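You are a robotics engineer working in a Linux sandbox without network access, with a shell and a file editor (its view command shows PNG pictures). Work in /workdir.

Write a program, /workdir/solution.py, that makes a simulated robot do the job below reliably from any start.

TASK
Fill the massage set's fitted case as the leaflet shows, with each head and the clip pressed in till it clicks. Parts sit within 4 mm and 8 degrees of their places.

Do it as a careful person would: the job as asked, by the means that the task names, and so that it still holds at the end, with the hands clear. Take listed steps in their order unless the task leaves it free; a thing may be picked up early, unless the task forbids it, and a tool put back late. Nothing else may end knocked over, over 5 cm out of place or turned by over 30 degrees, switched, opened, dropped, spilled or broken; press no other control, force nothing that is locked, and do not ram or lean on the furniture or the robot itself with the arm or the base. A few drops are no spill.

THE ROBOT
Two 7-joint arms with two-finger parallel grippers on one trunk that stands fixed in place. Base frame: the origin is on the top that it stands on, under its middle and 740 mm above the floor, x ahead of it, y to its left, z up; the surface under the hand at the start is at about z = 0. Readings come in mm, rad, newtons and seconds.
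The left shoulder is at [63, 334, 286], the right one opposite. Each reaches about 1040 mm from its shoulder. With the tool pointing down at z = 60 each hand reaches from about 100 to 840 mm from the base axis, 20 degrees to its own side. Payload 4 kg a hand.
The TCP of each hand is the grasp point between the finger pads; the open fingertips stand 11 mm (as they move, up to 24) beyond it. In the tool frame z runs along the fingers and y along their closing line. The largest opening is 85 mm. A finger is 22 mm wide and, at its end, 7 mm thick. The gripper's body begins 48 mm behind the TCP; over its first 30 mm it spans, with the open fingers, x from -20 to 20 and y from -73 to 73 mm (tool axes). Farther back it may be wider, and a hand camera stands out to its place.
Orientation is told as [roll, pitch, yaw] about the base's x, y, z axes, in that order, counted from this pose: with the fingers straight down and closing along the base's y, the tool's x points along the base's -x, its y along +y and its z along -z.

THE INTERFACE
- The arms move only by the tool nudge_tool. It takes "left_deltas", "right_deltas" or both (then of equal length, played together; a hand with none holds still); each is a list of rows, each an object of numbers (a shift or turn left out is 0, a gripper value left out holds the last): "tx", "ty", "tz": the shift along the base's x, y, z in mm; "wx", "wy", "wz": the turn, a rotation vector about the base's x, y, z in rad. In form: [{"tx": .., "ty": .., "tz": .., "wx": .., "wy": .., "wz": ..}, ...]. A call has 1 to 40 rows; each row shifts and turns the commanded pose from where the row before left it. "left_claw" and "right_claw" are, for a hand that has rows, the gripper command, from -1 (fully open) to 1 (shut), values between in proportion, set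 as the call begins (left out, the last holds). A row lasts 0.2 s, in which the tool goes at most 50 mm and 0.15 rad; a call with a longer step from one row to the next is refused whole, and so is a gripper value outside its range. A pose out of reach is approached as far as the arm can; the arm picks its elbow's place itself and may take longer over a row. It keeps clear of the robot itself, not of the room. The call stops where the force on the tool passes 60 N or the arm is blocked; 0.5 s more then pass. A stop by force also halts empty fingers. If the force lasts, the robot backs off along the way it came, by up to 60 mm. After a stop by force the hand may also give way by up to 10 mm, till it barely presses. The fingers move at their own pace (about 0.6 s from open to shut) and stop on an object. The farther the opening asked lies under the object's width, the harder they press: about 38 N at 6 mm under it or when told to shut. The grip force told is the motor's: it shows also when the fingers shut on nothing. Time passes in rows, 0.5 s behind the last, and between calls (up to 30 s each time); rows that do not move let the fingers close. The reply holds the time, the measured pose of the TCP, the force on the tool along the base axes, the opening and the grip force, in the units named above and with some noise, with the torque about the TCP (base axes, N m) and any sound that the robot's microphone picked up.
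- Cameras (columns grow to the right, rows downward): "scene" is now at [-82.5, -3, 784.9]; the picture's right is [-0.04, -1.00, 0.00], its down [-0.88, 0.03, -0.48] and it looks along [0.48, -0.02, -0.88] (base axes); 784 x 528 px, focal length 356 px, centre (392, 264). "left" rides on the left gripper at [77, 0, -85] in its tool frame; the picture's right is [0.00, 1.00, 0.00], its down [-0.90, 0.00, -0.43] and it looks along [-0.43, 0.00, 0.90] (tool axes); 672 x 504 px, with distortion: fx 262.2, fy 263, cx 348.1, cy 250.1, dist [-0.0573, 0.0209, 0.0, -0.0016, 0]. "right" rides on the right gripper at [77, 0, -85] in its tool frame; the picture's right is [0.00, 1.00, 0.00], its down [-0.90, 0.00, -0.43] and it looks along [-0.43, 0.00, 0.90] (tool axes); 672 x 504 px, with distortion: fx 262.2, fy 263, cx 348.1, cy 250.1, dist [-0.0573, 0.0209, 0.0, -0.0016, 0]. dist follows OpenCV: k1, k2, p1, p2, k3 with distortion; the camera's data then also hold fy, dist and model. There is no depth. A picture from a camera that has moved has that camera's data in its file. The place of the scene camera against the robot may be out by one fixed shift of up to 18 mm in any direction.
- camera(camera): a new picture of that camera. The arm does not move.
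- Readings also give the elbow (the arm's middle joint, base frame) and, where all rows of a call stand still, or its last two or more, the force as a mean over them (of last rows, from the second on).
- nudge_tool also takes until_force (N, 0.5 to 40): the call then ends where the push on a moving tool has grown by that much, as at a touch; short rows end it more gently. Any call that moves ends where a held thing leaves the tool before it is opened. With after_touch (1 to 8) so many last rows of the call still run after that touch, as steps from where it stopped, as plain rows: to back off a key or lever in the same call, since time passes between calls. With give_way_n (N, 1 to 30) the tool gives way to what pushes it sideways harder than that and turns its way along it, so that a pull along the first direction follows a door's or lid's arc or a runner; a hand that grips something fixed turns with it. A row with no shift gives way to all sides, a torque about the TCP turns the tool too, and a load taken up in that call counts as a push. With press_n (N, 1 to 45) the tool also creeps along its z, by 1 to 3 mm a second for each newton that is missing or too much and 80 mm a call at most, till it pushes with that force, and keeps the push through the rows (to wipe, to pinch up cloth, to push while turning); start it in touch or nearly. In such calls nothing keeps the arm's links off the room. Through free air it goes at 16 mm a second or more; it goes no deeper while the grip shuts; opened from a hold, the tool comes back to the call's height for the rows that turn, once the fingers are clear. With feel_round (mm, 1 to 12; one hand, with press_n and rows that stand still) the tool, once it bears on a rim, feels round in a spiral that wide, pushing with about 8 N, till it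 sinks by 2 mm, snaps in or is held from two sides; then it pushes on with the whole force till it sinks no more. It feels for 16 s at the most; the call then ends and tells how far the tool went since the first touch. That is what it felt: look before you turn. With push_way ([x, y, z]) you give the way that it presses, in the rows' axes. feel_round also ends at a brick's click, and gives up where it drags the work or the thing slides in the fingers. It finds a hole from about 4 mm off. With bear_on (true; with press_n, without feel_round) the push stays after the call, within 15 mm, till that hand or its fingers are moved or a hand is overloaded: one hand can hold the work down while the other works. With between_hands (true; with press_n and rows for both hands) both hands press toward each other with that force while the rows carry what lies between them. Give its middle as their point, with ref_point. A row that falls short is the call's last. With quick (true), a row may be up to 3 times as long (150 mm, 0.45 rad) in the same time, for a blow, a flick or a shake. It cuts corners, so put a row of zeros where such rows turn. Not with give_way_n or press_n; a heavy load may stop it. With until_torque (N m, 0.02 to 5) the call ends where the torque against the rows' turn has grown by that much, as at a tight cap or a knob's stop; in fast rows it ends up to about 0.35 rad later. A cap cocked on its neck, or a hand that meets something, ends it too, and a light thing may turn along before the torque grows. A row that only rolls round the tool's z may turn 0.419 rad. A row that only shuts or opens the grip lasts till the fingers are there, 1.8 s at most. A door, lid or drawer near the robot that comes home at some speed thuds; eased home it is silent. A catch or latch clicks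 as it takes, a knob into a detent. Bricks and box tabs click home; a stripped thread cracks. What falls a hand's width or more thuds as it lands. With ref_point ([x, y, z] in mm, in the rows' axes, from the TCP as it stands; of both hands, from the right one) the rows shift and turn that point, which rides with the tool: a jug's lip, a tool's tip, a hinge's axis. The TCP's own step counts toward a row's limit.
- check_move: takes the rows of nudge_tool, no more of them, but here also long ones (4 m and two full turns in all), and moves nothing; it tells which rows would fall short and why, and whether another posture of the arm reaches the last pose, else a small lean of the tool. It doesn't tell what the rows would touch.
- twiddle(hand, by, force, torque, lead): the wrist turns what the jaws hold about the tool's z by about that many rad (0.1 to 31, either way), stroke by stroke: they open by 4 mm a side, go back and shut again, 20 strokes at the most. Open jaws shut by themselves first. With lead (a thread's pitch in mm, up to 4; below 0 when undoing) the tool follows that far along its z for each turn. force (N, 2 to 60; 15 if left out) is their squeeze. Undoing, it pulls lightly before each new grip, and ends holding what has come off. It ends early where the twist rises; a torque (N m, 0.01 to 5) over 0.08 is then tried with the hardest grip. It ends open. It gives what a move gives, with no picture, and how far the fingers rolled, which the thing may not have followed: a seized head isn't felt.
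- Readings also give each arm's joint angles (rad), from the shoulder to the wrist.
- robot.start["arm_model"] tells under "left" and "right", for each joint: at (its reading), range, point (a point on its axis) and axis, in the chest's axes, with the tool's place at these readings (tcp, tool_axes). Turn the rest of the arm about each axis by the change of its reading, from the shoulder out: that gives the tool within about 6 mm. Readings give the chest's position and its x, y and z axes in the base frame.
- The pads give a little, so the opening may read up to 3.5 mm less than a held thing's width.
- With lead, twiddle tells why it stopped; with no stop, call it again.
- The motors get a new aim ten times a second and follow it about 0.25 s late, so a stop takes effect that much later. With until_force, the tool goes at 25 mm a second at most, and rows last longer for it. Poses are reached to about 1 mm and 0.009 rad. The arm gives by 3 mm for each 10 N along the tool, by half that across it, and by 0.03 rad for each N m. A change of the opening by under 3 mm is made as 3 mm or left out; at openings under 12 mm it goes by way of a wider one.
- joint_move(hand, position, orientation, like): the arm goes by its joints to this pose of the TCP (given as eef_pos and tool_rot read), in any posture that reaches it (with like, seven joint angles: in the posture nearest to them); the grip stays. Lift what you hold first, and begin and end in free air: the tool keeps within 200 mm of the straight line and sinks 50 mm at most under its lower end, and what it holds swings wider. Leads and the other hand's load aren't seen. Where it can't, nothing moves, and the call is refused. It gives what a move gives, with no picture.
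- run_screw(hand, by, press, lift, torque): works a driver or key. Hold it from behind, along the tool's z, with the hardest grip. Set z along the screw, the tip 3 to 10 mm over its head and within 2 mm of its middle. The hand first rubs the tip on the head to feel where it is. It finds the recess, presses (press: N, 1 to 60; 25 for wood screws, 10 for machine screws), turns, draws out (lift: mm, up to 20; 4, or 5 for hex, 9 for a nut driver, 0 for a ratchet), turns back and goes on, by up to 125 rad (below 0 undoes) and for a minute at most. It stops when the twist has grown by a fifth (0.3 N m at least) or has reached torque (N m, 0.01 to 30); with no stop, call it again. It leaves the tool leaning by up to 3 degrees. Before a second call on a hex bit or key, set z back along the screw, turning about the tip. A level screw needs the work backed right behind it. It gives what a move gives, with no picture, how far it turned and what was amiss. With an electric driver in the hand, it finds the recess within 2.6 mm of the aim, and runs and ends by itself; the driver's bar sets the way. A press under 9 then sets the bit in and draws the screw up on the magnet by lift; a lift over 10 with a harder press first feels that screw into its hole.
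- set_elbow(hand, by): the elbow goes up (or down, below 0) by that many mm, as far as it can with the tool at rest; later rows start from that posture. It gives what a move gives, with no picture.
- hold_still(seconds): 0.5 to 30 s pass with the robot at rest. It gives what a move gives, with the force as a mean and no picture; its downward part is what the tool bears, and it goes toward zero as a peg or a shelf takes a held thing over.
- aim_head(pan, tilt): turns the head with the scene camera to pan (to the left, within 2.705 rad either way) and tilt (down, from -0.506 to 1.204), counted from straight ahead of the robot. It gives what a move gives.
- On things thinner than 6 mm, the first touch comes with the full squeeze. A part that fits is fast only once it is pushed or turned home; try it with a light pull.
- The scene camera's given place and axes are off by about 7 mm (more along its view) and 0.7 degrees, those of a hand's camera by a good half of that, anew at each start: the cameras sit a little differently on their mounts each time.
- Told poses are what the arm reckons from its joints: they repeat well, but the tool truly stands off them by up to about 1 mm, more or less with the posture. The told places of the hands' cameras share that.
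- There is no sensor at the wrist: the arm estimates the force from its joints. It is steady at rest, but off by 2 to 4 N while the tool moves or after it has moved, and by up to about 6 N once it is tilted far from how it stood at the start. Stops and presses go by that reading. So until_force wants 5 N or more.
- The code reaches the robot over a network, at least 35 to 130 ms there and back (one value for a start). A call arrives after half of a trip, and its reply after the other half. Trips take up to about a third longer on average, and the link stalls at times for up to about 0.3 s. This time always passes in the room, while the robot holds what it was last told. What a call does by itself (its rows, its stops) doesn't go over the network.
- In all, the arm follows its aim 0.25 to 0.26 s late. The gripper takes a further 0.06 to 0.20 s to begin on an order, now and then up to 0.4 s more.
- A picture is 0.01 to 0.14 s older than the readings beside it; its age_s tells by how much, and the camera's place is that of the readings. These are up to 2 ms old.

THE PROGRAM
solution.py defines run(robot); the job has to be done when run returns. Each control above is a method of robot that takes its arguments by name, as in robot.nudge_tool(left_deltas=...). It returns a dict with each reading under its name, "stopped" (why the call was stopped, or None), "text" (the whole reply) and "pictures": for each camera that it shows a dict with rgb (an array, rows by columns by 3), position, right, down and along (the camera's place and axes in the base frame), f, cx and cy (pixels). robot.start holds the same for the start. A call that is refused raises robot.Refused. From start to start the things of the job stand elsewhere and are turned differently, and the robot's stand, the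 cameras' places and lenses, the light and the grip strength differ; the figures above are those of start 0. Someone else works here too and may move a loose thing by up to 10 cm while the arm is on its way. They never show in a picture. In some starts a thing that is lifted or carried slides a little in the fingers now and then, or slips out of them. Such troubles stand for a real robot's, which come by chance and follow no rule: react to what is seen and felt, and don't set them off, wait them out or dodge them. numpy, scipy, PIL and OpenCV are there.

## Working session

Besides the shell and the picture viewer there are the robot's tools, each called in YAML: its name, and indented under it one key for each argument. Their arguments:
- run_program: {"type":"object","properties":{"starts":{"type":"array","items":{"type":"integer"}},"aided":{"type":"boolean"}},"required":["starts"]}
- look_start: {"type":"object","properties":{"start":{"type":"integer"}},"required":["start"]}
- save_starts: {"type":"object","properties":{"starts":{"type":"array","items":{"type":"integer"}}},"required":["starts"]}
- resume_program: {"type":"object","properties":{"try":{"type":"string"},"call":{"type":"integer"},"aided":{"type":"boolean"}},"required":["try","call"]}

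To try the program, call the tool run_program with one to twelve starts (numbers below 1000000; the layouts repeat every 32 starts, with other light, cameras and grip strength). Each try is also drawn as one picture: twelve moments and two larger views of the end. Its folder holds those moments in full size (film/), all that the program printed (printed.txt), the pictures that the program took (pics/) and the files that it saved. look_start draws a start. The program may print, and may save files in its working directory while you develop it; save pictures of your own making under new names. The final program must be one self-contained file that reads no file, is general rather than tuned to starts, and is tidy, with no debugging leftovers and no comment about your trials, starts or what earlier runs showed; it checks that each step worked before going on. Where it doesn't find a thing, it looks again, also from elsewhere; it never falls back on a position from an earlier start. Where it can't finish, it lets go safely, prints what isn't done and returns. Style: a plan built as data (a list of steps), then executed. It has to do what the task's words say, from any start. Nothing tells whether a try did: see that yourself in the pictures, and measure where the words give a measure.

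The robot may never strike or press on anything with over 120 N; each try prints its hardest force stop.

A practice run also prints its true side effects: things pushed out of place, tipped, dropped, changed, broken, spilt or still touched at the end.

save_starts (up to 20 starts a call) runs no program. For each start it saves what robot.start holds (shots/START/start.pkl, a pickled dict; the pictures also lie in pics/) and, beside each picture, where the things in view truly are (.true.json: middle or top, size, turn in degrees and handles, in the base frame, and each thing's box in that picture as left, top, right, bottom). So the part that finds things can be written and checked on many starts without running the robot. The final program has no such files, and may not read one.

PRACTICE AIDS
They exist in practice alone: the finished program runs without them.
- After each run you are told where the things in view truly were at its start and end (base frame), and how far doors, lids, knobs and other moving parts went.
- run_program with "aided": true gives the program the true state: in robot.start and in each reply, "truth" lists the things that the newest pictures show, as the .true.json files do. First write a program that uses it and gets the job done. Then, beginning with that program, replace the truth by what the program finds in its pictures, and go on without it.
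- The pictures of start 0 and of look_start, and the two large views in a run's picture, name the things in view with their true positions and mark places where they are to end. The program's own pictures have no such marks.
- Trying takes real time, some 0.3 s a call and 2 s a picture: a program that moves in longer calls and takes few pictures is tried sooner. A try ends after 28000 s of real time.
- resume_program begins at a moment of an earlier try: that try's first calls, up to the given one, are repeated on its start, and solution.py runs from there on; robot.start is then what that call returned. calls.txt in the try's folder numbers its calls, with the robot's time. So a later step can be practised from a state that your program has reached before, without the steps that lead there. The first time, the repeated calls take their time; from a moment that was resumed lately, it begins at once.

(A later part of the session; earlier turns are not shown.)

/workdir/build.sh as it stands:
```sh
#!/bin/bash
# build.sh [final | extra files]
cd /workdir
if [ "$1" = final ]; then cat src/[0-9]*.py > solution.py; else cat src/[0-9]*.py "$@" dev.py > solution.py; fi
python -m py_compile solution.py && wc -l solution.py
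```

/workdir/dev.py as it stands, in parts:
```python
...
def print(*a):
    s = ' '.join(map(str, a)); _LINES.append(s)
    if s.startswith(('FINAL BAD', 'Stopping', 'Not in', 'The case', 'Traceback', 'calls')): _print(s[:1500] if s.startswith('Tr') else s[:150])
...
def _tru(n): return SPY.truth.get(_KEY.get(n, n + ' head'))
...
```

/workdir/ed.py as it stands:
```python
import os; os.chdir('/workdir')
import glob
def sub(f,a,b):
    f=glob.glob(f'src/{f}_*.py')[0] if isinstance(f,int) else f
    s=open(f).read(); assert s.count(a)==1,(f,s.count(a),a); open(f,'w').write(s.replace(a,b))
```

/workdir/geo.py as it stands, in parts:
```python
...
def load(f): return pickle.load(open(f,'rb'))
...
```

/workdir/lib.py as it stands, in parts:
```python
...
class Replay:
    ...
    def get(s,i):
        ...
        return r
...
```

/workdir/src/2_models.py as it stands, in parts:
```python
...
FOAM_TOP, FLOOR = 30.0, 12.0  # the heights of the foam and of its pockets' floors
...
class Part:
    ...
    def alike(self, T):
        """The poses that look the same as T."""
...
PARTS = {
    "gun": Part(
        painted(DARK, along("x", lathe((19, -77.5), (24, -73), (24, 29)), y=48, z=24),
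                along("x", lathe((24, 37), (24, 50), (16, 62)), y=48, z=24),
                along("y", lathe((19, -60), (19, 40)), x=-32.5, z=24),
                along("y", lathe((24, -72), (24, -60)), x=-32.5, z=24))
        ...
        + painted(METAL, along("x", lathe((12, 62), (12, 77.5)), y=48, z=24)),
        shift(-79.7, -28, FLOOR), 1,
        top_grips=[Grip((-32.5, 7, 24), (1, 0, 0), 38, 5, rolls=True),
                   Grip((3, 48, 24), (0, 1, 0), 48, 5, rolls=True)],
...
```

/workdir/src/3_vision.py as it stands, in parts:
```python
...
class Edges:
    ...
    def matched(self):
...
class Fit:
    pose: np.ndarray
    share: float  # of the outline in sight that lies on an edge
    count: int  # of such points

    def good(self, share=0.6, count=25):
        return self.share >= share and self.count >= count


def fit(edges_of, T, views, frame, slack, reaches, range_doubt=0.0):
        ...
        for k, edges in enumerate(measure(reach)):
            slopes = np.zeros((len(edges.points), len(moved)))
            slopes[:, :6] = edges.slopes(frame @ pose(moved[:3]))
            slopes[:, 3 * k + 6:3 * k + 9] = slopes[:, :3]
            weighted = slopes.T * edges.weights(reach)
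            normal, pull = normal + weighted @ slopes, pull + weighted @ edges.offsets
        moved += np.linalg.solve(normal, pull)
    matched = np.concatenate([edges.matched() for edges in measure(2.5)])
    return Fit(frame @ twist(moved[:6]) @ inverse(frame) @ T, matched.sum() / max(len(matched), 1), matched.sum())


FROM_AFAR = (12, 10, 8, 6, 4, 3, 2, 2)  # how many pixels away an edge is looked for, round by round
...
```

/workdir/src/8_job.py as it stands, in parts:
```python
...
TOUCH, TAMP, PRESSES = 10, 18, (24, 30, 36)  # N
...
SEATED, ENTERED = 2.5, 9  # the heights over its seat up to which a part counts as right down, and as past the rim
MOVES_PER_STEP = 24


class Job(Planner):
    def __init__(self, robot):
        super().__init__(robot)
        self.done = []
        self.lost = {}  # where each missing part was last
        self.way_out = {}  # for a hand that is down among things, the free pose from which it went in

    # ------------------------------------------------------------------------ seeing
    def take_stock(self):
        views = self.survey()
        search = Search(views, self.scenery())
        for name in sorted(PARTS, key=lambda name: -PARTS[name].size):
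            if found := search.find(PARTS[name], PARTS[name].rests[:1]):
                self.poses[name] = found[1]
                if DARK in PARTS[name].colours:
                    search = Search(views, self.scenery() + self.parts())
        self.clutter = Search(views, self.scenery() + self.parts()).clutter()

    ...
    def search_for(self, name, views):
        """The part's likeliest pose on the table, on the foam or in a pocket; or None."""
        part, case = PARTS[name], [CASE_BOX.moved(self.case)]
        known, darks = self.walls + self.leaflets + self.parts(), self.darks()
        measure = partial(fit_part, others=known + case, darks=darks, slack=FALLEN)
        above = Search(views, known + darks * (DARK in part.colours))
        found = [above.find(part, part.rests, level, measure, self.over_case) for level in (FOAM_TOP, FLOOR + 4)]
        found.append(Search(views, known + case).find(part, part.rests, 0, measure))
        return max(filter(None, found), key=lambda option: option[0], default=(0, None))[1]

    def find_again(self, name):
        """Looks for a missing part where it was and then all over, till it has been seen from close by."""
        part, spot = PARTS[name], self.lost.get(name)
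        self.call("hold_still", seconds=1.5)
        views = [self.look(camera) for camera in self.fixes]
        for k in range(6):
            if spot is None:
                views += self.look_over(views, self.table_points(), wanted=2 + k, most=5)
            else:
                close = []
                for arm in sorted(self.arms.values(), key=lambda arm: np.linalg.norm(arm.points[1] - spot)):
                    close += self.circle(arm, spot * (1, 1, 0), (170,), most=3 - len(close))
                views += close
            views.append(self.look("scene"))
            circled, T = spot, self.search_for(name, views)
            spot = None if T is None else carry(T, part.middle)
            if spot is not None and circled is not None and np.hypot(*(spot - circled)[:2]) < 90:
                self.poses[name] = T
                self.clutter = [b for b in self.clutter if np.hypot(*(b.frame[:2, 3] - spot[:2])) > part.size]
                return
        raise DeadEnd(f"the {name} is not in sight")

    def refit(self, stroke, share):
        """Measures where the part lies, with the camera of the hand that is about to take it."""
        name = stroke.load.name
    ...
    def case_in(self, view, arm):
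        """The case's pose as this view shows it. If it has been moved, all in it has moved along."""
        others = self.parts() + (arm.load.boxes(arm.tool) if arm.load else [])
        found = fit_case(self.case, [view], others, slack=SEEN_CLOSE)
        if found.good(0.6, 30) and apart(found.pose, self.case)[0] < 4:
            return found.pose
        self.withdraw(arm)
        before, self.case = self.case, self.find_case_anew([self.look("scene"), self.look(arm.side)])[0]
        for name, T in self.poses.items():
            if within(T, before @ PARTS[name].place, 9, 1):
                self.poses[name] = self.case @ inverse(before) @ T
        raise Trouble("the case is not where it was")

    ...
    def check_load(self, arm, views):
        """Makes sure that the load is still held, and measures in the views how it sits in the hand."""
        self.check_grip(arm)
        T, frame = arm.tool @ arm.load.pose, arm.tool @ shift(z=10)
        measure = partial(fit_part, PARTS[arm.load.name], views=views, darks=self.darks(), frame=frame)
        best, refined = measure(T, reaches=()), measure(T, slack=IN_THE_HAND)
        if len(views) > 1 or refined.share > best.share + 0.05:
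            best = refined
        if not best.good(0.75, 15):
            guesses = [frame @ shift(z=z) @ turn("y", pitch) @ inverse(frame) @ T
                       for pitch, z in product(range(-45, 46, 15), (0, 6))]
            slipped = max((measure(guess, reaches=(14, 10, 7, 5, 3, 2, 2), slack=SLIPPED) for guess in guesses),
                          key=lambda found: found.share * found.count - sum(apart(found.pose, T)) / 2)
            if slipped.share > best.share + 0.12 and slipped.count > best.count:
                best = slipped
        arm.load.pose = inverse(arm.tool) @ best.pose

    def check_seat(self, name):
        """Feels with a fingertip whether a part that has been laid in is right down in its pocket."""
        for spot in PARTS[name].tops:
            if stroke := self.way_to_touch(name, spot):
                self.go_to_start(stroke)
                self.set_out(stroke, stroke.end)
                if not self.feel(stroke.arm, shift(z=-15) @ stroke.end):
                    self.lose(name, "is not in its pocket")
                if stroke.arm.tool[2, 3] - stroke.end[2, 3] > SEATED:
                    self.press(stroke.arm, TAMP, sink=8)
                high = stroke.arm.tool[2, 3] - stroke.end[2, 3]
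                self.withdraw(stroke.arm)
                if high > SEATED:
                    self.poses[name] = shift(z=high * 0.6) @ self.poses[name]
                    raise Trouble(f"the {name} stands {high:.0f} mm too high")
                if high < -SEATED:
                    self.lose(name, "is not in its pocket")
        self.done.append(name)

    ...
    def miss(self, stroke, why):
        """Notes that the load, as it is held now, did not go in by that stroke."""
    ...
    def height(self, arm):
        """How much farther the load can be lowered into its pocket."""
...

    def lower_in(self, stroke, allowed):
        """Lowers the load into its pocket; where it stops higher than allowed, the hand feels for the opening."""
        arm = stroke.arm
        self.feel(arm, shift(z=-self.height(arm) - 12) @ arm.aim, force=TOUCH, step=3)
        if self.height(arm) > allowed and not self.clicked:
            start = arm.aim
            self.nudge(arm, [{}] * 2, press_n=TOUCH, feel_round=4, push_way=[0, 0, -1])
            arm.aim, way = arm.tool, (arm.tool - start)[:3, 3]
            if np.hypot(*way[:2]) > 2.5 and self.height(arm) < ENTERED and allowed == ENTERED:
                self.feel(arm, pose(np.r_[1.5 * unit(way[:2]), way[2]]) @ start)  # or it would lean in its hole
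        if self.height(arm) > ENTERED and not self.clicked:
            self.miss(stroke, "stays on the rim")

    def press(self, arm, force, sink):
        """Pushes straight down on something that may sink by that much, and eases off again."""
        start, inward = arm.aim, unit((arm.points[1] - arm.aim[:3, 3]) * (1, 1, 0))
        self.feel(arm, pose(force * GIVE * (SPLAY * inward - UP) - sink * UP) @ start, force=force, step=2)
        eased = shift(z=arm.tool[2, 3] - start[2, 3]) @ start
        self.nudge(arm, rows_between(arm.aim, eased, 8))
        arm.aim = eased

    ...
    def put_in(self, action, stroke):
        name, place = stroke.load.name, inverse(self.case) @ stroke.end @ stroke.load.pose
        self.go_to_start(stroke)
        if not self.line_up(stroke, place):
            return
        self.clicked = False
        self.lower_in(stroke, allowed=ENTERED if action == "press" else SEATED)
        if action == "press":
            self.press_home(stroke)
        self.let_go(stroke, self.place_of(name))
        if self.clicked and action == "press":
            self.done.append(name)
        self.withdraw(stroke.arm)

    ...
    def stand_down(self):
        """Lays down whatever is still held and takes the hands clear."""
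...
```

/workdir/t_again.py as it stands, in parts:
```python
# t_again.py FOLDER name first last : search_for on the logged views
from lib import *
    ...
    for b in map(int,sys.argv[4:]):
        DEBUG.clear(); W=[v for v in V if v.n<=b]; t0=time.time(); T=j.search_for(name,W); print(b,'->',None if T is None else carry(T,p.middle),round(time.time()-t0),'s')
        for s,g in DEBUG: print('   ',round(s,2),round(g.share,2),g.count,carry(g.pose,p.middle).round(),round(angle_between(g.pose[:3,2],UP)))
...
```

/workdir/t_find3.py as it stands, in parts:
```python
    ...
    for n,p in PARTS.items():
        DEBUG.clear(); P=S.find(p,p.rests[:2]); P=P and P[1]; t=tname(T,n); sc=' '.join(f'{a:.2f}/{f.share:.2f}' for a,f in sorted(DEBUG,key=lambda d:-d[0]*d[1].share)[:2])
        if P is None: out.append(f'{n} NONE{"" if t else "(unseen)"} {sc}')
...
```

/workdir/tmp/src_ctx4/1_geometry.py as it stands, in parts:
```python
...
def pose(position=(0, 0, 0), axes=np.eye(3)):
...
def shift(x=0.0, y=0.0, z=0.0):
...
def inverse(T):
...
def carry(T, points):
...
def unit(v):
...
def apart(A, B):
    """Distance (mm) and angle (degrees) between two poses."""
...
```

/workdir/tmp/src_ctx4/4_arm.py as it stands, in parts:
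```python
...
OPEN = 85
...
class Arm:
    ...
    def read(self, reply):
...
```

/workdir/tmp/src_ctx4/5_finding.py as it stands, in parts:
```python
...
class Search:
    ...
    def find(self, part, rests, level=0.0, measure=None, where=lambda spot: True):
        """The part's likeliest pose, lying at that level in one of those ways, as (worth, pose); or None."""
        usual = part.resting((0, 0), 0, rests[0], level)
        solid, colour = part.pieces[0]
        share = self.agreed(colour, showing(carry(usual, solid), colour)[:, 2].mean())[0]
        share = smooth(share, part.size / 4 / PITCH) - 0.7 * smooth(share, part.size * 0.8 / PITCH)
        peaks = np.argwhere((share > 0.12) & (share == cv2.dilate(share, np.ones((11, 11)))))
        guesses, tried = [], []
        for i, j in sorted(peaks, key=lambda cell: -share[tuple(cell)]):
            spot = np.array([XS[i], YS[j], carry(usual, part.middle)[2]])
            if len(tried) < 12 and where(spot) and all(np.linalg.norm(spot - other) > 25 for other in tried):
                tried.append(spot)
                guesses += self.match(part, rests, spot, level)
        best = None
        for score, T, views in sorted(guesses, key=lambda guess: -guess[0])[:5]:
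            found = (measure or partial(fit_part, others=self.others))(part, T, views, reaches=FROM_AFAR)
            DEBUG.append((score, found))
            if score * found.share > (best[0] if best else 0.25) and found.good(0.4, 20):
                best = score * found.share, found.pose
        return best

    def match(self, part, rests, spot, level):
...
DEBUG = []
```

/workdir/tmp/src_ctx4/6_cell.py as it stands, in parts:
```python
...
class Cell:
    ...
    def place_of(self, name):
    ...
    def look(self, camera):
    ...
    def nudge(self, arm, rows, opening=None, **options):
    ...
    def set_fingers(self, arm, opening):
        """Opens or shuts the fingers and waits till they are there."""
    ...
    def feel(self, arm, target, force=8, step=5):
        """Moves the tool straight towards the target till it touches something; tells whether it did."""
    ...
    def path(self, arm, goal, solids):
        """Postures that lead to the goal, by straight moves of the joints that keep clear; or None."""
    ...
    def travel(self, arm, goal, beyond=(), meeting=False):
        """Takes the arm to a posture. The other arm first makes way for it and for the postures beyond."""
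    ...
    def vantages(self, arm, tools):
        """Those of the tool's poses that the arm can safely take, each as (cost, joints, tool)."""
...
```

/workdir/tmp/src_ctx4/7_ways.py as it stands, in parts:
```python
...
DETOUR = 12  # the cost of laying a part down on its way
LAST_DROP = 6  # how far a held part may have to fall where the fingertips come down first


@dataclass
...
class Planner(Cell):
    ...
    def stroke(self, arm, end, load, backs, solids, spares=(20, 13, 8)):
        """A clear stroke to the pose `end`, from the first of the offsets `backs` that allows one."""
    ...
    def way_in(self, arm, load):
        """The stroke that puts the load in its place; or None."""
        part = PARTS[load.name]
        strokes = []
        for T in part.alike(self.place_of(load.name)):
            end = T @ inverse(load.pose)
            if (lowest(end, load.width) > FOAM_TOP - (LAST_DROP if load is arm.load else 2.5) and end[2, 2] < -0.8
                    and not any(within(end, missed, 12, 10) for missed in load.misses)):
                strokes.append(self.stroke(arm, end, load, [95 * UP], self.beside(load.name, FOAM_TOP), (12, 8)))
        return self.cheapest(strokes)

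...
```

View /workdir/tmp/a.png

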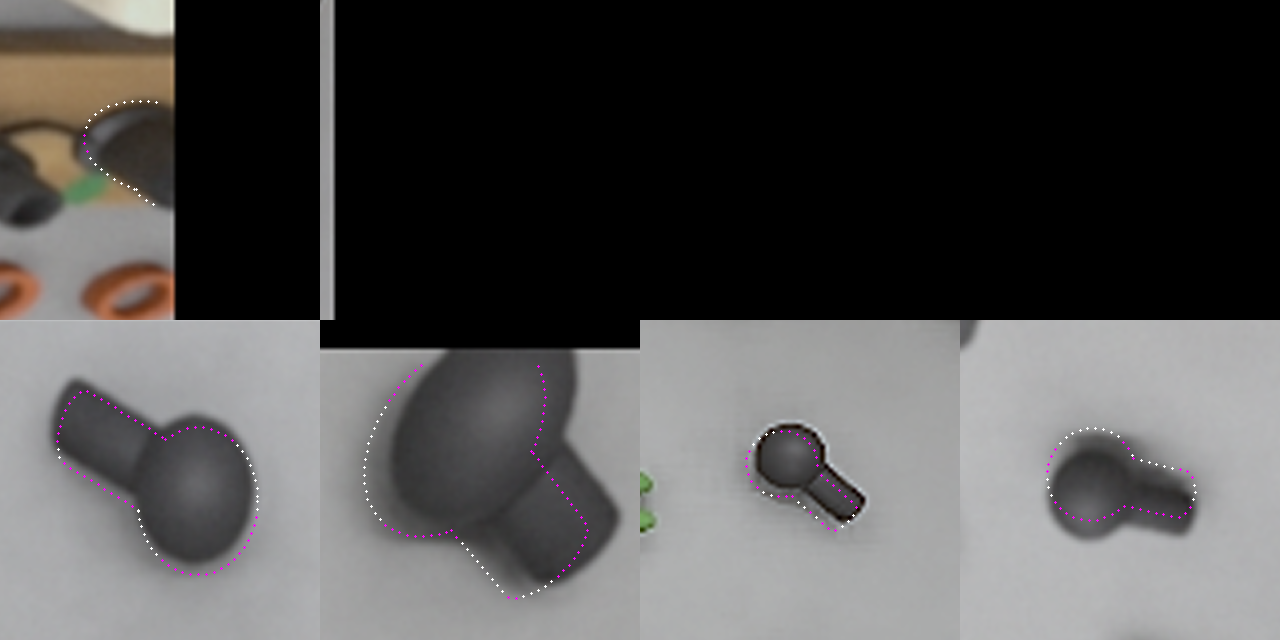

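```bash
cd /workdir && cat > tmp/e3.py <<'EOF'
import sys; sys.path.insert(0,'/workdir')
from ed import sub
sub(5,'''        best = None
        for score, T, views in sorted(guesses, key=lambda guess: -guess[0])[:5]:
            found = (measure or partial(fit_part, others=self.others))(part, T, views, reaches=FROM_AFAR)
            DEBUG.append((score, found))
            if score * found.share > (best[0] if best else 0.25) and found.good(0.4, 20):
                best = score * found.share, found.pose
        return best
''','''        best = (0, None)
        for score, T, views in sorted(guesses, key=lambda guess: -guess[0])[:5]:
            found = (measure or partial(fit_part, others=self.others))(part, T, views, reaches=FROM_AFAR)
            DEBUG.append((score, found))
            worth = min(score, 0.9) * found.share * found.count / (found.count + 80)
            if worth > max(best[0], 0.1) and found.good(0.4, 20):
                best = worth, found.pose
        return best
''')
sub(5,'''"""The part's likeliest pose, lying at that level in one of those ways, as (worth, pose); or None."""''',
'''"""The part's likeliest pose, lying at that level in one of those ways, as (worth, pose or None)."""''')
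sub(8,'''            if found := search.find(PARTS[name], PARTS[name].rests[:1]):
                self.poses[name] = found[1]
''','''            worth, T = search.find(PARTS[name], PARTS[name].rests[:1])
            if worth:
                self.poses[name] = T
''')
sub(8,'''"""The part's likeliest pose on the table, on the foam or in a pocket; or None."""''','''"""The part's likeliest pose on the table, on the foam or in a pocket, as (worth, pose or None)."""''')
sub(8,'''        return max(filter(None, found), key=lambda option: option[0], default=(0, None))[1]
''','''        return max(found, key=lambda option: option[0])
''')
sub(8,'''        part, spot = PARTS[name], self.lost.get(name)
''','''        part, spot, circled = PARTS[name], self.lost.get(name), []
''')
sub(8,'''                views += close
            views.append(self.look("scene"))
            circled, T = spot, self.search_for(name, views)
            spot = None if T is None else carry(T, part.middle)
            if spot is not None and circled is not None and np.hypot(*(spot - circled)[:2]) < 90:
                self.poses[name] = T
                self.clutter = [b for b in self.clutter if np.hypot(*(b.frame[:2, 3] - spot[:2])) > part.size]
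                return
''','''                views += close
                circled.append(spot)
            views.append(self.look("scene"))
            worth, T = self.search_for(name, views)
            spot = carry(T, part.middle) if worth else None
            if worth and any(np.hypot(*(spot - other)[:2]) < 90 for other in circled):
                if worth > 0.35 - 0.06 * k:  # the longer nothing better turns up, the less it takes
                    self.poses[name] = T
                    self.clutter = [b for b in self.clutter if np.hypot(*(b.frame[:2, 3] - spot[:2])) > part.size]
                    return
                spot = None
''')
sub(3,'''    share: float  # of the outline in sight that lies on an edge
    count: int  # of such points

    def good(self, share=0.6, count=25):
''','''    total: int  # how many points of the outline are in sight
    count: int  # how many of them lie on an edge

    @property
    def share(self):
        return self.count / max(self.total, 1)

    def good(self, share=0.6, count=25):
''')
sub(3,"inverse(frame) @ T, matched.sum() / max(len(matched), 1), matched.sum())","inverse(frame) @ T, len(matched), matched.sum())")
sub(8,'''        if found.good(0.6, 30) and apart(found.pose, self.case)[0] < 4:
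            return found.pose
''','''        if found.total < 15:
            return self.case
        if found.share > 0.55 and apart(found.pose, self.case)[0] < 4:
            return found.pose
''')
sub(8,"if not best.good(0.75, 15):","if not best.good(0.55, 15):")
sub(7,'''        part = PARTS[load.name]
        strokes = []
        for T in part.alike(self.place_of(load.name)):
''','''        if len(load.misses) >= MISSES_PER_HOLD:
            return None
        strokes = []
        for T in PARTS[load.name].alike(self.place_of(load.name)):
''')
sub(7,'''fingertips come down first
''','''fingertips come down first
MISSES_PER_HOLD = 3  # after so many the part is laid down and taken anew
''')
sub(2,'''        shift(-79.7, -28, FLOOR), 1,
''','''        shift(-80.7, -28, FLOOR), 1,  # 1 mm back, as only its rear end is tapered
''')
sub(8,'''        self.lost = {}  # where each missing part was last
''','''        self.lost = {}  # where each missing part was last
        self.stood_high = []  # a part's name for each time that it was not right down
''')
sub(8,'''                if high > SEATED:
                    self.poses[name] = shift(z=high * 0.6) @ self.poses[name]
''','''                if high > (SEATED if self.stood_high.count(name) < 2 else TOLERANCE):
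                    self.stood_high.append(name)
                    self.poses[name] = shift(z=high * 0.6) @ self.poses[name]
''')
sub(8,"MOVES_PER_STEP = 24\n","TOLERANCE = 4\nMOVES_PER_STEP = 30\n")
s=open('/workdir/src/8_job.py').read()
a=s.index('    def lower_in('); b=s.index('    def press(self')
s=s[:a]+'''    def lower_in(self, stroke, snug):
        """Lowers the load into its pocket; where it stops too high, the hand feels round for the opening."""
        arm = stroke.arm
        allowed = ENTERED if snug else 0 if stroke.load.name in self.stood_high else SEATED
        self.feel(arm, shift(z=-self.height(arm) - 12) @ arm.aim, force=TOUCH, step=3)
        if self.height(arm) > allowed and not self.clicked:
            start = arm.aim
            self.nudge(arm, [{}] * 2, press_n=TOUCH, feel_round=4, push_way=[0, 0, -1])
            arm.aim, way = arm.tool, (arm.tool - start)[:3, 3]
            if snug and self.height(arm) < ENTERED and np.hypot(*way[:2]) > 2.5:  # it would lean in its hole
                self.feel(arm, pose(np.r_[1.5 * unit(way[:2]), way[2]]) @ start)
        if self.height(arm) > ENTERED and not self.clicked:
            self.miss(stroke, "stays on the rim")

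'''+s[b:]
s=s.replace('self.lower_in(stroke, allowed=ENTERED if action == "press" else SEATED)','self.lower_in(stroke, snug=action == "press")')
open('/workdir/src/8_job.py','w').write(s)
sub('t_again.py',"T=j.search_for(name,W); print(b,'->',","w,T=j.search_for(name,W); print(b,'->',round(w,2),")
sub('t_find3.py',"P=P and P[1];","P=P[1];")
EOF
python tmp/e3.py && ./build.sh && python t_again.py 018_start10 charger 472 481 | head -2; grep -c . runs/01[5-8]*/dbg.txt >/dev/null; grep -h -A1 "FIND AGAIN" runs/018*/dbg.txt | grep -c FIND; for f in runs/01[78]*/dbg.txt; do grep -H -E "FIND AGAIN| found " $f | sed 's/runs.//; s/.dbg.txt:/ /; s/ [0-9]*s\]//; s/\[//' | cut -c1-50 | paste - - | awk '{print $1,$5,$2+2,$7}'; done > tmp/again.txt; cat tmp/again.txt
```

```text
1990 solution.py
{'name': 'charger', 'centre': [490.0, -112.0, 32.0], 'size': [45.0, 29.0, 64.0], 'yaw': 85.0, 'tilt': 0, 'foot_top_z': [0.0, 64.0]}
481 -> 0.55 [ 490.21 -113.02   33.76] 11 s
10
017_start1 gun 45 54
017_start1 gun 66 75
017_start1 it 2 no
017_start17 clip 89 98
017_start17 it 2 no
017_start8 ball 169 181
017_start8 it 2 no
018_start10 ball 116 132
018_start10 it 2 no
018_start10 charger 472 489
018_start12 gun 48 57
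018_start12 it 2 no
018_start14 it 2 no
018_start14 it 2 no
018_start14 it 2 no
018_start14 it 2 no
018_start14 0. 490 1.9]
018_start14 0.7 554 {'name':
018_start2 gun 47 56
018_start2 it 2 no
018_start2 it 2 no
018_start2 -0.5 511 {'name':
018_start2 0.2 535 {'name':
018_start21 gun 46 55
018_start21 it 2 no
018_start9 wedge 303 315
018_start9 it 2 no
```

```bash
cd /workdir && cat > drops.py <<'EOF'


# ======================================================================== forced drops (practice only)
_adv, _co = Job.advance, Job.carry_out
def _advance(self, action, name):
    if not hasattr(self, 'dropped'):
        self.dropped = set(); self.rng = np.random.default_rng(int(abs(self.case[0, 3] * 1000)))
        self.dropped = {n for n in PARTS if self.rng.random() > 0.6}
    arm = next((a for a in self.arms.values() if a.load), None)
    if arm and name not in self.dropped and not self.way_out:
        self.dropped.add(name)
        for _ in range(20):
            p = carry(self.case, (self.rng.uniform(-200, 200), self.rng.uniform(-125, 125), 155))
            T = pose(p, arm.tool[:3, :3])
            found = list(self.vantages(arm, [T]))
            if found:
                self.travel(arm, found[0][1])
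                self.set_fingers(arm, OPEN); self.set_fingers(arm, 0); self.look('scene'); self.look(arm.side)
                t = _tru(name)
                print(f'DROPPED {name} at', carry(inverse(self.case), p)[:2].round(), '->', carry(inverse(self.case), t['centre']).round(), 'tilt', t['tilt'])
                break
    _adv(self, action, name)
def _carry_out(self, action, name):
    try: _co(self, action, name)
    except DeadEnd as e:
        print('DEAD:', e); self.stand_down()
Job.advance, Job.carry_out = _advance, _carry_out
EOF
./build.sh drops.py
```

```text
2017 solution.py
```

run_program:
  starts: [11,13,15,16,18,19,20]
  aided: true

```text
start 11: the program ran to its end; ended at 1571 s after 702 calls; force stops 0; side effects: none; picture: runs/019_start11/film.png
truly, at the start (base frame, mm): fitted case middle [353.0, 105.0, 15.0], turned -91.0 degrees; display massage gun middle [280.0, 468.0, 24.0], turned 40.0 degrees; battery pack middle [432.0, 467.0, 18.0], turned 175.0 degrees; charger middle [370.0, -351.0, 32.0], turned -70.0 degrees; oil bottle middle [270.0, -255.0, 38.0], turned 34.0 degrees; ball head middle [89.0, -230.0, 16.0], turned 0.0 degrees; flat head middle [303.0, -149.0, 15.0], turned -65.0 degrees; bullet head middle [571.0, -133.0, 12.0], turned 96.0 degrees; fork head middle [449.0, -147.0, 10.0], turned -74.0 degrees; cushion head middle [440.0, -232.0, 18.0], turned -91.0 degrees; wedge head middle [189.0, -251.0, 11.0], turned 1.0 degrees; dome head middle [158.0, -60.0, 14.0], turned 59.0 degrees; holding clip middle [448.0, 352.0, 10.0], turned -16.0 degrees; leaflet middle [628.0, 218.0, 133.0], turned -90.0 degrees; bulb cage middle [365.0, -425.0, 38.0], turned -90.0 degrees; bulb cage middle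 [365.0, -515.0, 38.0], turned -90.0 degrees
truly, at the end (base frame, mm): fitted case middle [353.0, 105.0, 15.0], turned -91.0 degrees; display massage gun middle [326.0, 185.0, 36.0], turned -91.0 degrees; battery pack middle [303.0, 66.0, 30.0], turned 89.0 degrees; charger middle [270.0, -17.0, 44.0], turned -91.0 degrees; oil bottle middle [344.0, -19.0, 50.0], turned 15.0 degrees; ball head middle [438.0, 257.0, 45.0], turned -130.0 degrees; flat head middle [437.0, 206.0, 38.0], turned -155.0 degrees; bullet head middle [436.0, 155.0, 46.0], turned -174.0 degrees; fork head middle [352.0, 227.0, 65.0], turned 54.0 degrees; cushion head middle [433.0, 53.0, 41.0], turned -37.0 degrees; wedge head middle [432.0, 2.0, 45.0], turned 89.0 degrees; dome head middle [431.0, -49.0, 38.0], turned 177.0 degrees; holding clip middle [310.0, 218.0, 39.0], turned 89.0 degrees; bulb cage middle [365.0, -515.0, 38.0], turned -90.0 degrees; green shade middle [265.0, -520.0, 9.0], turned -90.0 degrees; yellow shade middle [265.0, -615.0, 9.0], turned -90.0 degrees
Not in the case: fork.
FINAL BAD ['fork'] gun 1.2/0/0 clip 0.1/0/0 ball 0.6/0/0 flat 0.5/1/0 bullet 0.5/1/0 fork 150.1/65/35 cushion 1.2/1/0 wedge 1.3/1/0 dome 1.5/0/0 batte
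calls 702 clock 1570.5 real 2059 cpu 338

start 13: the program ran to its end; ended at 2071 s after 891 calls; force stops 0; side effects: sl board tipped; sl cage1 was pushed out of place; sl board was pushed out of place; sl shade1 was pushed out of place; sl shade2 was pushed out of place; sl board was dropped, not set down; picture: runs/019_start13/film.png
truly, at the start (base frame, mm): fitted case middle [385.0, 83.0, 15.0], turned -93.0 degrees; display massage gun middle [316.0, 403.0, 24.0], turned -172.0 degrees; battery pack middle [474.0, 442.0, 18.0], turned -61.0 degrees; charger middle [207.0, -359.0, 32.0], turned -126.0 degrees; oil bottle middle [187.0, -261.0, 38.0], turned 152.0 degrees; ball head middle [325.0, -263.0, 16.0], turned 30.0 degrees; flat head middle [350.0, -180.0, 15.0], turned -2.0 degrees; bullet head middle [512.0, -169.0, 12.0], turned 162.0 degrees; fork head middle [419.0, -179.0, 10.0], turned -80.0 degrees; cushion head middle [380.0, -351.0, 18.0], turned 88.0 degrees; wedge head middle [210.0, -118.0, 11.0], turned -89.0 degrees; dome head middle [417.0, -244.0, 14.0], turned 16.0 degrees; holding clip middle [106.0, 194.0, 10.0], turned 132.0 degrees; bulb cage middle [365.0, -475.0, 38.0], turned -90.0 degrees; leaflet middle [639.0, 97.0, 133.0], turned -88.0 degrees; bulb cage middle [365.0, -565.0, 38.0], turned -90.0 degrees
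truly, at the end (base frame, mm): fitted case middle [384.0, 83.0, 15.0], turned -93.0 degrees; display massage gun middle [359.0, 163.0, 36.0], turned -93.0 degrees; battery pack middle [449.0, 211.0, 60.0], turned -3.0 degrees; charger middle [298.0, -36.0, 44.0], turned -93.0 degrees; oil bottle middle [371.0, -42.0, 50.0], turned 176.0 degrees; ball head middle [321.0, 62.0, 39.0], turned -94.0 degrees; flat head middle [471.0, 181.0, 38.0], turned -30.0 degrees; bullet head middle [469.0, 129.0, 46.0], turned 179.0 degrees; fork head middle [466.0, 79.0, 45.0], turned 87.0 degrees; cushion head middle [463.0, 28.0, 41.0], turned -8.0 degrees; wedge head middle [460.0, -23.0, 45.0], turned 87.0 degrees; dome head middle [457.0, -74.0, 38.0], turned -127.0 degrees; holding clip middle [300.0, 265.0, 26.0], turned -177.0 degrees; light board middle [256.0, -524.0, 35.0], turned -93.0 degrees; bulb cage middle [367.0, -564.0, 38.0], turned -88.0 degrees; green shade middle [243.0, -602.0, 9.0], turned 28.0 degrees
Not in the case: clip, ball, battery.
FINAL BAD ['clip', 'ball', 'battery'] gun 2.4/0/0 clip 82.3/90/84 ball 228.3/54/0 flat 0.5/0/0 bullet 0.8/1/0 fork 0.3/0/0 cushion 0.3/0/0 wedge 0.6/0
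calls 891 clock 2070.3 real 2315 cpu 397

start 15: the program ran to its end; ended at 1377 s after 611 calls; force stops 0; side effects: none; picture: runs/019_start15/film.png
truly, at the start (base frame, mm): fitted case middle [394.0, 170.0, 15.0], turned -88.0 degrees; display massage gun middle [288.0, 608.0, 24.0], turned 95.0 degrees; battery pack middle [501.0, 468.0, 18.0], turned -48.0 degrees; charger middle [170.0, -245.0, 32.0], turned 56.0 degrees; oil bottle middle [410.0, -124.0, 38.0], turned 171.0 degrees; ball head middle [140.0, -100.0, 16.0], turned -6.0 degrees; flat head middle [413.0, -193.0, 15.0], turned -179.0 degrees; bullet head middle [240.0, -251.0, 12.0], turned -110.0 degrees; fork head middle [483.0, -106.0, 10.0], turned 0.0 degrees; cushion head middle [609.0, -187.0, 18.0], turned -100.0 degrees; wedge head middle [280.0, -109.0, 11.0], turned 169.0 degrees; dome head middle [407.0, -262.0, 14.0], turned 177.0 degrees; holding clip middle [175.0, 255.0, 10.0], turned -93.0 degrees; bulb cage middle [365.0, -375.0, 38.0], turned -90.0 degrees; leaflet middle [643.0, 134.0, 133.0], turned -90.0 degrees; bulb cage middle [365.0, -465.0, 38.0], turned -90.0 degrees
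truly, at the end (base frame, mm): fitted case middle [393.0, 166.0, 15.0], turned -87.0 degrees; display massage gun middle [362.0, 242.0, 36.0], turned -86.0 degrees; battery pack middle [346.0, 124.0, 30.0], turned -86.0 degrees; charger middle [320.0, 38.0, 44.0], turned 94.0 degrees; oil bottle middle [395.0, 42.0, 50.0], turned 114.0 degrees; ball head middle [467.0, 324.0, 45.0], turned 140.0 degrees; flat head middle [470.0, 272.0, 38.0], turned 14.0 degrees; bullet head middle [472.0, 221.0, 46.0], turned 112.0 degrees; fork head middle [475.0, 170.0, 45.0], turned 93.0 degrees; cushion head middle [477.0, 120.0, 41.0], turned -177.0 degrees; wedge head middle [480.0, 69.0, 45.0], turned 93.0 degrees; dome head middle [527.0, 74.0, 14.0], turned 11.0 degrees; holding clip middle [376.0, 312.0, 55.0], turned -67.0 degrees; leaflet middle [643.0, 134.0, 133.0], turned -90.0 degrees; bulb cage middle [365.0, -375.0, 38.0], turned -90.0 degrees; bulb cage middle [365.0, -465.0, 38.0], turned -90.0 degrees
Not in the case: clip, dome.
FINAL BAD ['clip', 'dome', 'battery'] gun 3.3/0/1 clip 52.2/90/20 ball 0.9/0/0 flat 0.5/1/0 bullet 0.3/1/0 fork 0.3/1/0 cushion 0.8/0/0 wedge 0.6/0/0 
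calls 611 clock 1376.4 real 1882 cpu 256

start 16: the simulator could not run this start; take another

start 18: the simulator could not run this start; take another

start 19: the program ran to its end; ended at 1405 s after 621 calls; force stops 0; side effects: none; picture: runs/019_start19/film.png
truly, at the start (base frame, mm): fitted case middle [391.0, 169.0, 15.0], turned -87.0 degrees; display massage gun middle [154.0, 517.0, 24.0], turned -10.0 degrees; battery pack middle [542.0, 553.0, 18.0], turned 156.0 degrees; charger middle [125.0, 19.0, 32.0], turned -22.0 degrees; oil bottle middle [267.0, -110.0, 38.0], turned 137.0 degrees; ball head middle [194.0, -195.0, 16.0], turned -28.0 degrees; flat head middle [396.0, -94.0, 15.0], turned 113.0 degrees; bullet head middle [449.0, -276.0, 12.0], turned 47.0 degrees; fork head middle [211.0, 55.0, 10.0], turned -106.0 degrees; cushion head middle [410.0, -182.0, 18.0], turned 85.0 degrees; wedge head middle [257.0, -281.0, 11.0], turned -21.0 degrees; dome head middle [533.0, -195.0, 14.0], turned -115.0 degrees; holding clip middle [418.0, 474.0, 10.0], turned 65.0 degrees; leaflet middle [647.0, 133.0, 133.0], turned -90.0 degrees; bulb cage middle [365.0, -375.0, 38.0], turned -90.0 degrees; pink shade middle [265.0, -375.0, 9.0], turned -90.0 degrees
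truly, at the end (base frame, mm): fitted case middle [391.0, 168.0, 15.0], turned -87.0 degrees; display massage gun middle [359.0, 244.0, 36.0], turned -86.0 degrees; battery pack middle [343.0, 123.0, 30.0], turned -87.0 degrees; charger middle [320.0, 40.0, 44.0], turned -87.0 degrees; oil bottle middle [392.0, 42.0, 50.0], turned -180.0 degrees; ball head middle [194.0, -195.0, 16.0], turned -28.0 degrees; flat head middle [468.0, 274.0, 38.0], turned 100.0 degrees; bullet head middle [470.0, 224.0, 46.0], turned 149.0 degrees; fork head middle [473.0, 172.0, 45.0], turned 92.0 degrees; cushion head middle [476.0, 121.0, 41.0], turned -176.0 degrees; wedge head middle [479.0, 70.0, 45.0], turned 93.0 degrees; dome head middle [481.0, 19.0, 38.0], turned -165.0 degrees; holding clip middle [340.0, 277.0, 39.0], turned -87.0 degrees; leaflet middle [647.0, 133.0, 133.0], turned -90.0 degrees; bulb cage middle [365.0, -375.0, 38.0], turned -90.0 degrees; bulb cage middle [365.0, -465.0, 38.0], turned -90.0 degrees
Not in the case: ball.
FINAL BAD ['ball', 'battery'] gun 3.1/0/1 clip 0.6/0/0 ball 587.1/78/0 flat 0.5/1/0 bullet 0.8/1/0 fork 0.3/0/1 cushion 0.6/1/0 wedge 0.9/1/0 dome 0.7
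calls 621 clock 1404.2 real 1921 cpu 282

start 20: the program ran to its end; ended at 1734 s after 734 calls; force stops 0; side effects: none; picture: runs/019_start20/film.png
truly, at the start (base frame, mm): fitted case middle [367.0, -33.0, 15.0], turned -91.0 degrees; display massage gun middle [274.0, 342.0, 24.0], turned 143.0 degrees; battery pack middle [511.0, 416.0, 18.0], turned 127.0 degrees; charger middle [312.0, -418.0, 32.0], turned -179.0 degrees; oil bottle middle [518.0, -305.0, 38.0], turned 116.0 degrees; ball head middle [206.0, -432.0, 16.0], turned 23.0 degrees; flat head middle [458.0, -386.0, 15.0], turned -52.0 degrees; bullet head middle [525.0, -414.0, 12.0], turned -63.0 degrees; fork head middle [648.0, -417.0, 10.0], turned -60.0 degrees; cushion head middle [290.0, -362.0, 18.0], turned -168.0 degrees; wedge head middle [499.0, -549.0, 11.0], turned 40.0 degrees; dome head middle [248.0, -261.0, 14.0], turned 161.0 degrees; holding clip middle [497.0, 263.0, 10.0], turned 135.0 degrees; leaflet middle [620.0, -35.0, 133.0], turned -88.0 degrees; bulb cage middle [365.0, -575.0, 38.0], turned -90.0 degrees; pink shade middle [265.0, -575.0, 9.0], turned -90.0 degrees
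truly, at the end (base frame, mm): fitted case middle [367.0, -33.0, 15.0], turned -91.0 degrees; display massage gun middle [339.0, 46.0, 36.0], turned -91.0 degrees; battery pack middle [316.0, -74.0, 30.0], turned 89.0 degrees; charger middle [286.0, -158.0, 44.0], turned -90.0 degrees; oil bottle middle [359.0, -157.0, 50.0], turned 138.0 degrees; ball head middle [451.0, 119.0, 45.0], turned 133.0 degrees; flat head middle [451.0, 68.0, 38.0], turned 178.0 degrees; bullet head middle [342.0, 30.0, 44.0], turned 94.0 degrees; fork head middle [449.0, -34.0, 45.0], turned -91.0 degrees; cushion head middle [449.0, -85.0, 41.0], turned 146.0 degrees; wedge head middle [447.0, -136.0, 45.0], turned 89.0 degrees; dome head middle [447.0, -187.0, 38.0], turned 145.0 degrees; holding clip middle [324.0, 80.0, 39.0], turned 89.0 degrees; leaflet middle [620.0, -35.0, 133.0], turned -88.0 degrees; bulb cage middle [365.0, -575.0, 38.0], turned -90.0 degrees
Not in the case: bullet.
FINAL BAD ['bullet'] gun 2.6/0/0 clip 0.1/0/0 ball 0.8/0/0 flat 0.5/1/0 bullet 108.7/106/0 fork 0.4/0/0 cushion 1.0/1/0 wedge 0.5/0/0 dome 0.9/1/0 bat
calls 734 clock 1732.8 real 2076 cpu 305
```

```bash
cd /workdir && stat -c '%n %y' runs/019_start16/pics runs/019_start18/pics runs/019_start16/.link runs/019_start*/dbg.txt runs/019_start16/solution.py; sed -n '/===== battery/,/===== charger/p' runs/019_start13/dbg.txt | cut -c1-200; python - <<'EOF'
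import pickle,numpy as np
last={}
for n,nm,k,r in pickle.load(open('runs/019_start13/log.pkl','rb')):
    for t in r.get('truth') or []:
        if t['name'] in('light board',) and last.get(t['name'])!=t['centre']: print(n,t); last[t['name']]=t['centre']
    if nm=='joint_move' and k['position'][1]<-400: print(n,nm,k['hand'],np.round(k['position']),np.degrees(k['orientation']).round(),r.get('stopped'),r.get('refused'), 'heard' in r.get('text',''))
EOF
```

```text
runs/019_start16/pics 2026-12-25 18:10:58.740231991 +0000
runs/019_start18/pics 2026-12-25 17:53:55.616194597 +0000
runs/019_start16/.link 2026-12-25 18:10:58.744231991 +0000
runs/019_start11/dbg.txt 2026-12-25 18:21:41.044171295 +0000
runs/019_start13/dbg.txt 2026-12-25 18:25:49.335271696 +0000
runs/019_start15/dbg.txt 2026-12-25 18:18:43.158722498 +0000
runs/019_start19/dbg.txt 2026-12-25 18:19:16.052958697 +0000
runs/019_start20/dbg.txt 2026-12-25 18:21:50.157474002 +0000
runs/019_start16/solution.py 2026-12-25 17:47:14.075729106 +0000
[759 1761s] ===== battery
[759 1761s] stroke left battery at [475. 442.  43.] lean 0 w 35 cost 1.1
[762 1770s]  refit (0.88 n127 2.4/0.0) [-1.5 -1.2 -0.6]
[765 1776s]  refit (0.85 n128 0.2/0.1) [-1.6 -1.3 -0.6]
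DROPPED battery at [-124.   59.] -> [-132.   59.   60.] tilt 67
battery: the battery slipped out of the fingers
[773 1788s] FIND AGAIN battery
   REFUSED 815 joint_move it found no way there; nothing moved
   REFUSED 817 joint_move it found no way there; nothing moved
   REFUSED 818 joint_move it found no way there; nothing moved
DEAD: the battery is not in sight
[831 1944s]  SEAT battery
[831 1944s] ===== charger
22 joint_move right [ 360. -540.  260.] [ 0. -0. 90.] None None False
26 joint_move right [ 250. -540.  260.] [-0.  0. 90.] None None False
32 joint_move right [ 580. -420.  260.] [   0.    0. -180.] None None False
63 joint_move right [ 414. -526.  170.] [  0.   0. 180.] None None False
65 joint_move right [ 414. -526.  170.] [ -0.  -0. -90.] None None False
67 joint_move right [ 414. -526.  170.] [ 0.  0. 90.] None None False
142 joint_move right [ 419. -440.  352.] [ -0.   0. 139.] None None False
360 joint_move right [ 360. -420.  260.] [ 0.  0. 90.] None None False
362 joint_move right [ 360. -540.  260.] [ 0. -0. 90.] None None False
366 joint_move right [ 470. -540.  260.] [ 0.  0. 90.] None None False
371 joint_move right [ 370. -699.  170.] [ 0. -0. 90.] None None False
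373 joint_move right [ 370. -699.  170.] [ -0.   0. 180.] None None False
375 joint_move right [ 370. -699.  170.] [  0.   0. -90.] None None False
378 {'name': 'light board', 'centre': [370.0, -870.0, 31.0], 'size': [460.0, 80.0, 61.0], 'yaw': -90.0, 'tilt': 0, 'foot_top_z': [0.0, 61.0]}
378 joint_move right [ 365. -777.  172.] [   1.   30. -125.] None None False
384 {'name': 'light board', 'centre': [369.0, -868.0, 48.0], 'size': [460.0, 80.0, 61.0], 'yaw': -91.0, 'tilt': 6, 'foot_top_z': [-1.0, 97.0]}
385 {'name': 'light board', 'centre': [363.0, -859.0, 103.0], 'size': [460.0, 80.0, 61.0], 'yaw': -96.0, 'tilt': 21, 'foot_top_z': [-2.0, 207.0]}
387 {'name': 'light board', 'centre': [256.0, -524.0, 35.0], 'size': [460.0, 80.0, 61.0], 'yaw': -93.0, 'tilt': 120, 'foot_top_z': [-21.0, 91.0]}
387 joint_move right [ 352. -533.  309.] [ -18.   17. -142.] stopped (right hand): the held thing left the tool; the commanded pose is now the measured one None False
562 joint_move right [ 419. -440.  352.] [-0. -0. 26.] None None False
785 joint_move right [ 480. -635.  170.] [ 0.  0. 90.] None None False
787 joint_move right [ 480. -635.  170.] [  0.   0. 180.] None None False
789 joint_move right [ 480. -635.  170.] [  0.  -0. -90.] None None False
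825 joint_move right [ 360. -540.  260.] [ 0. -0. 90.] None None False
829 joint_move right [ 250. -540.  260.] [-0.  0. 90.] None None False
```

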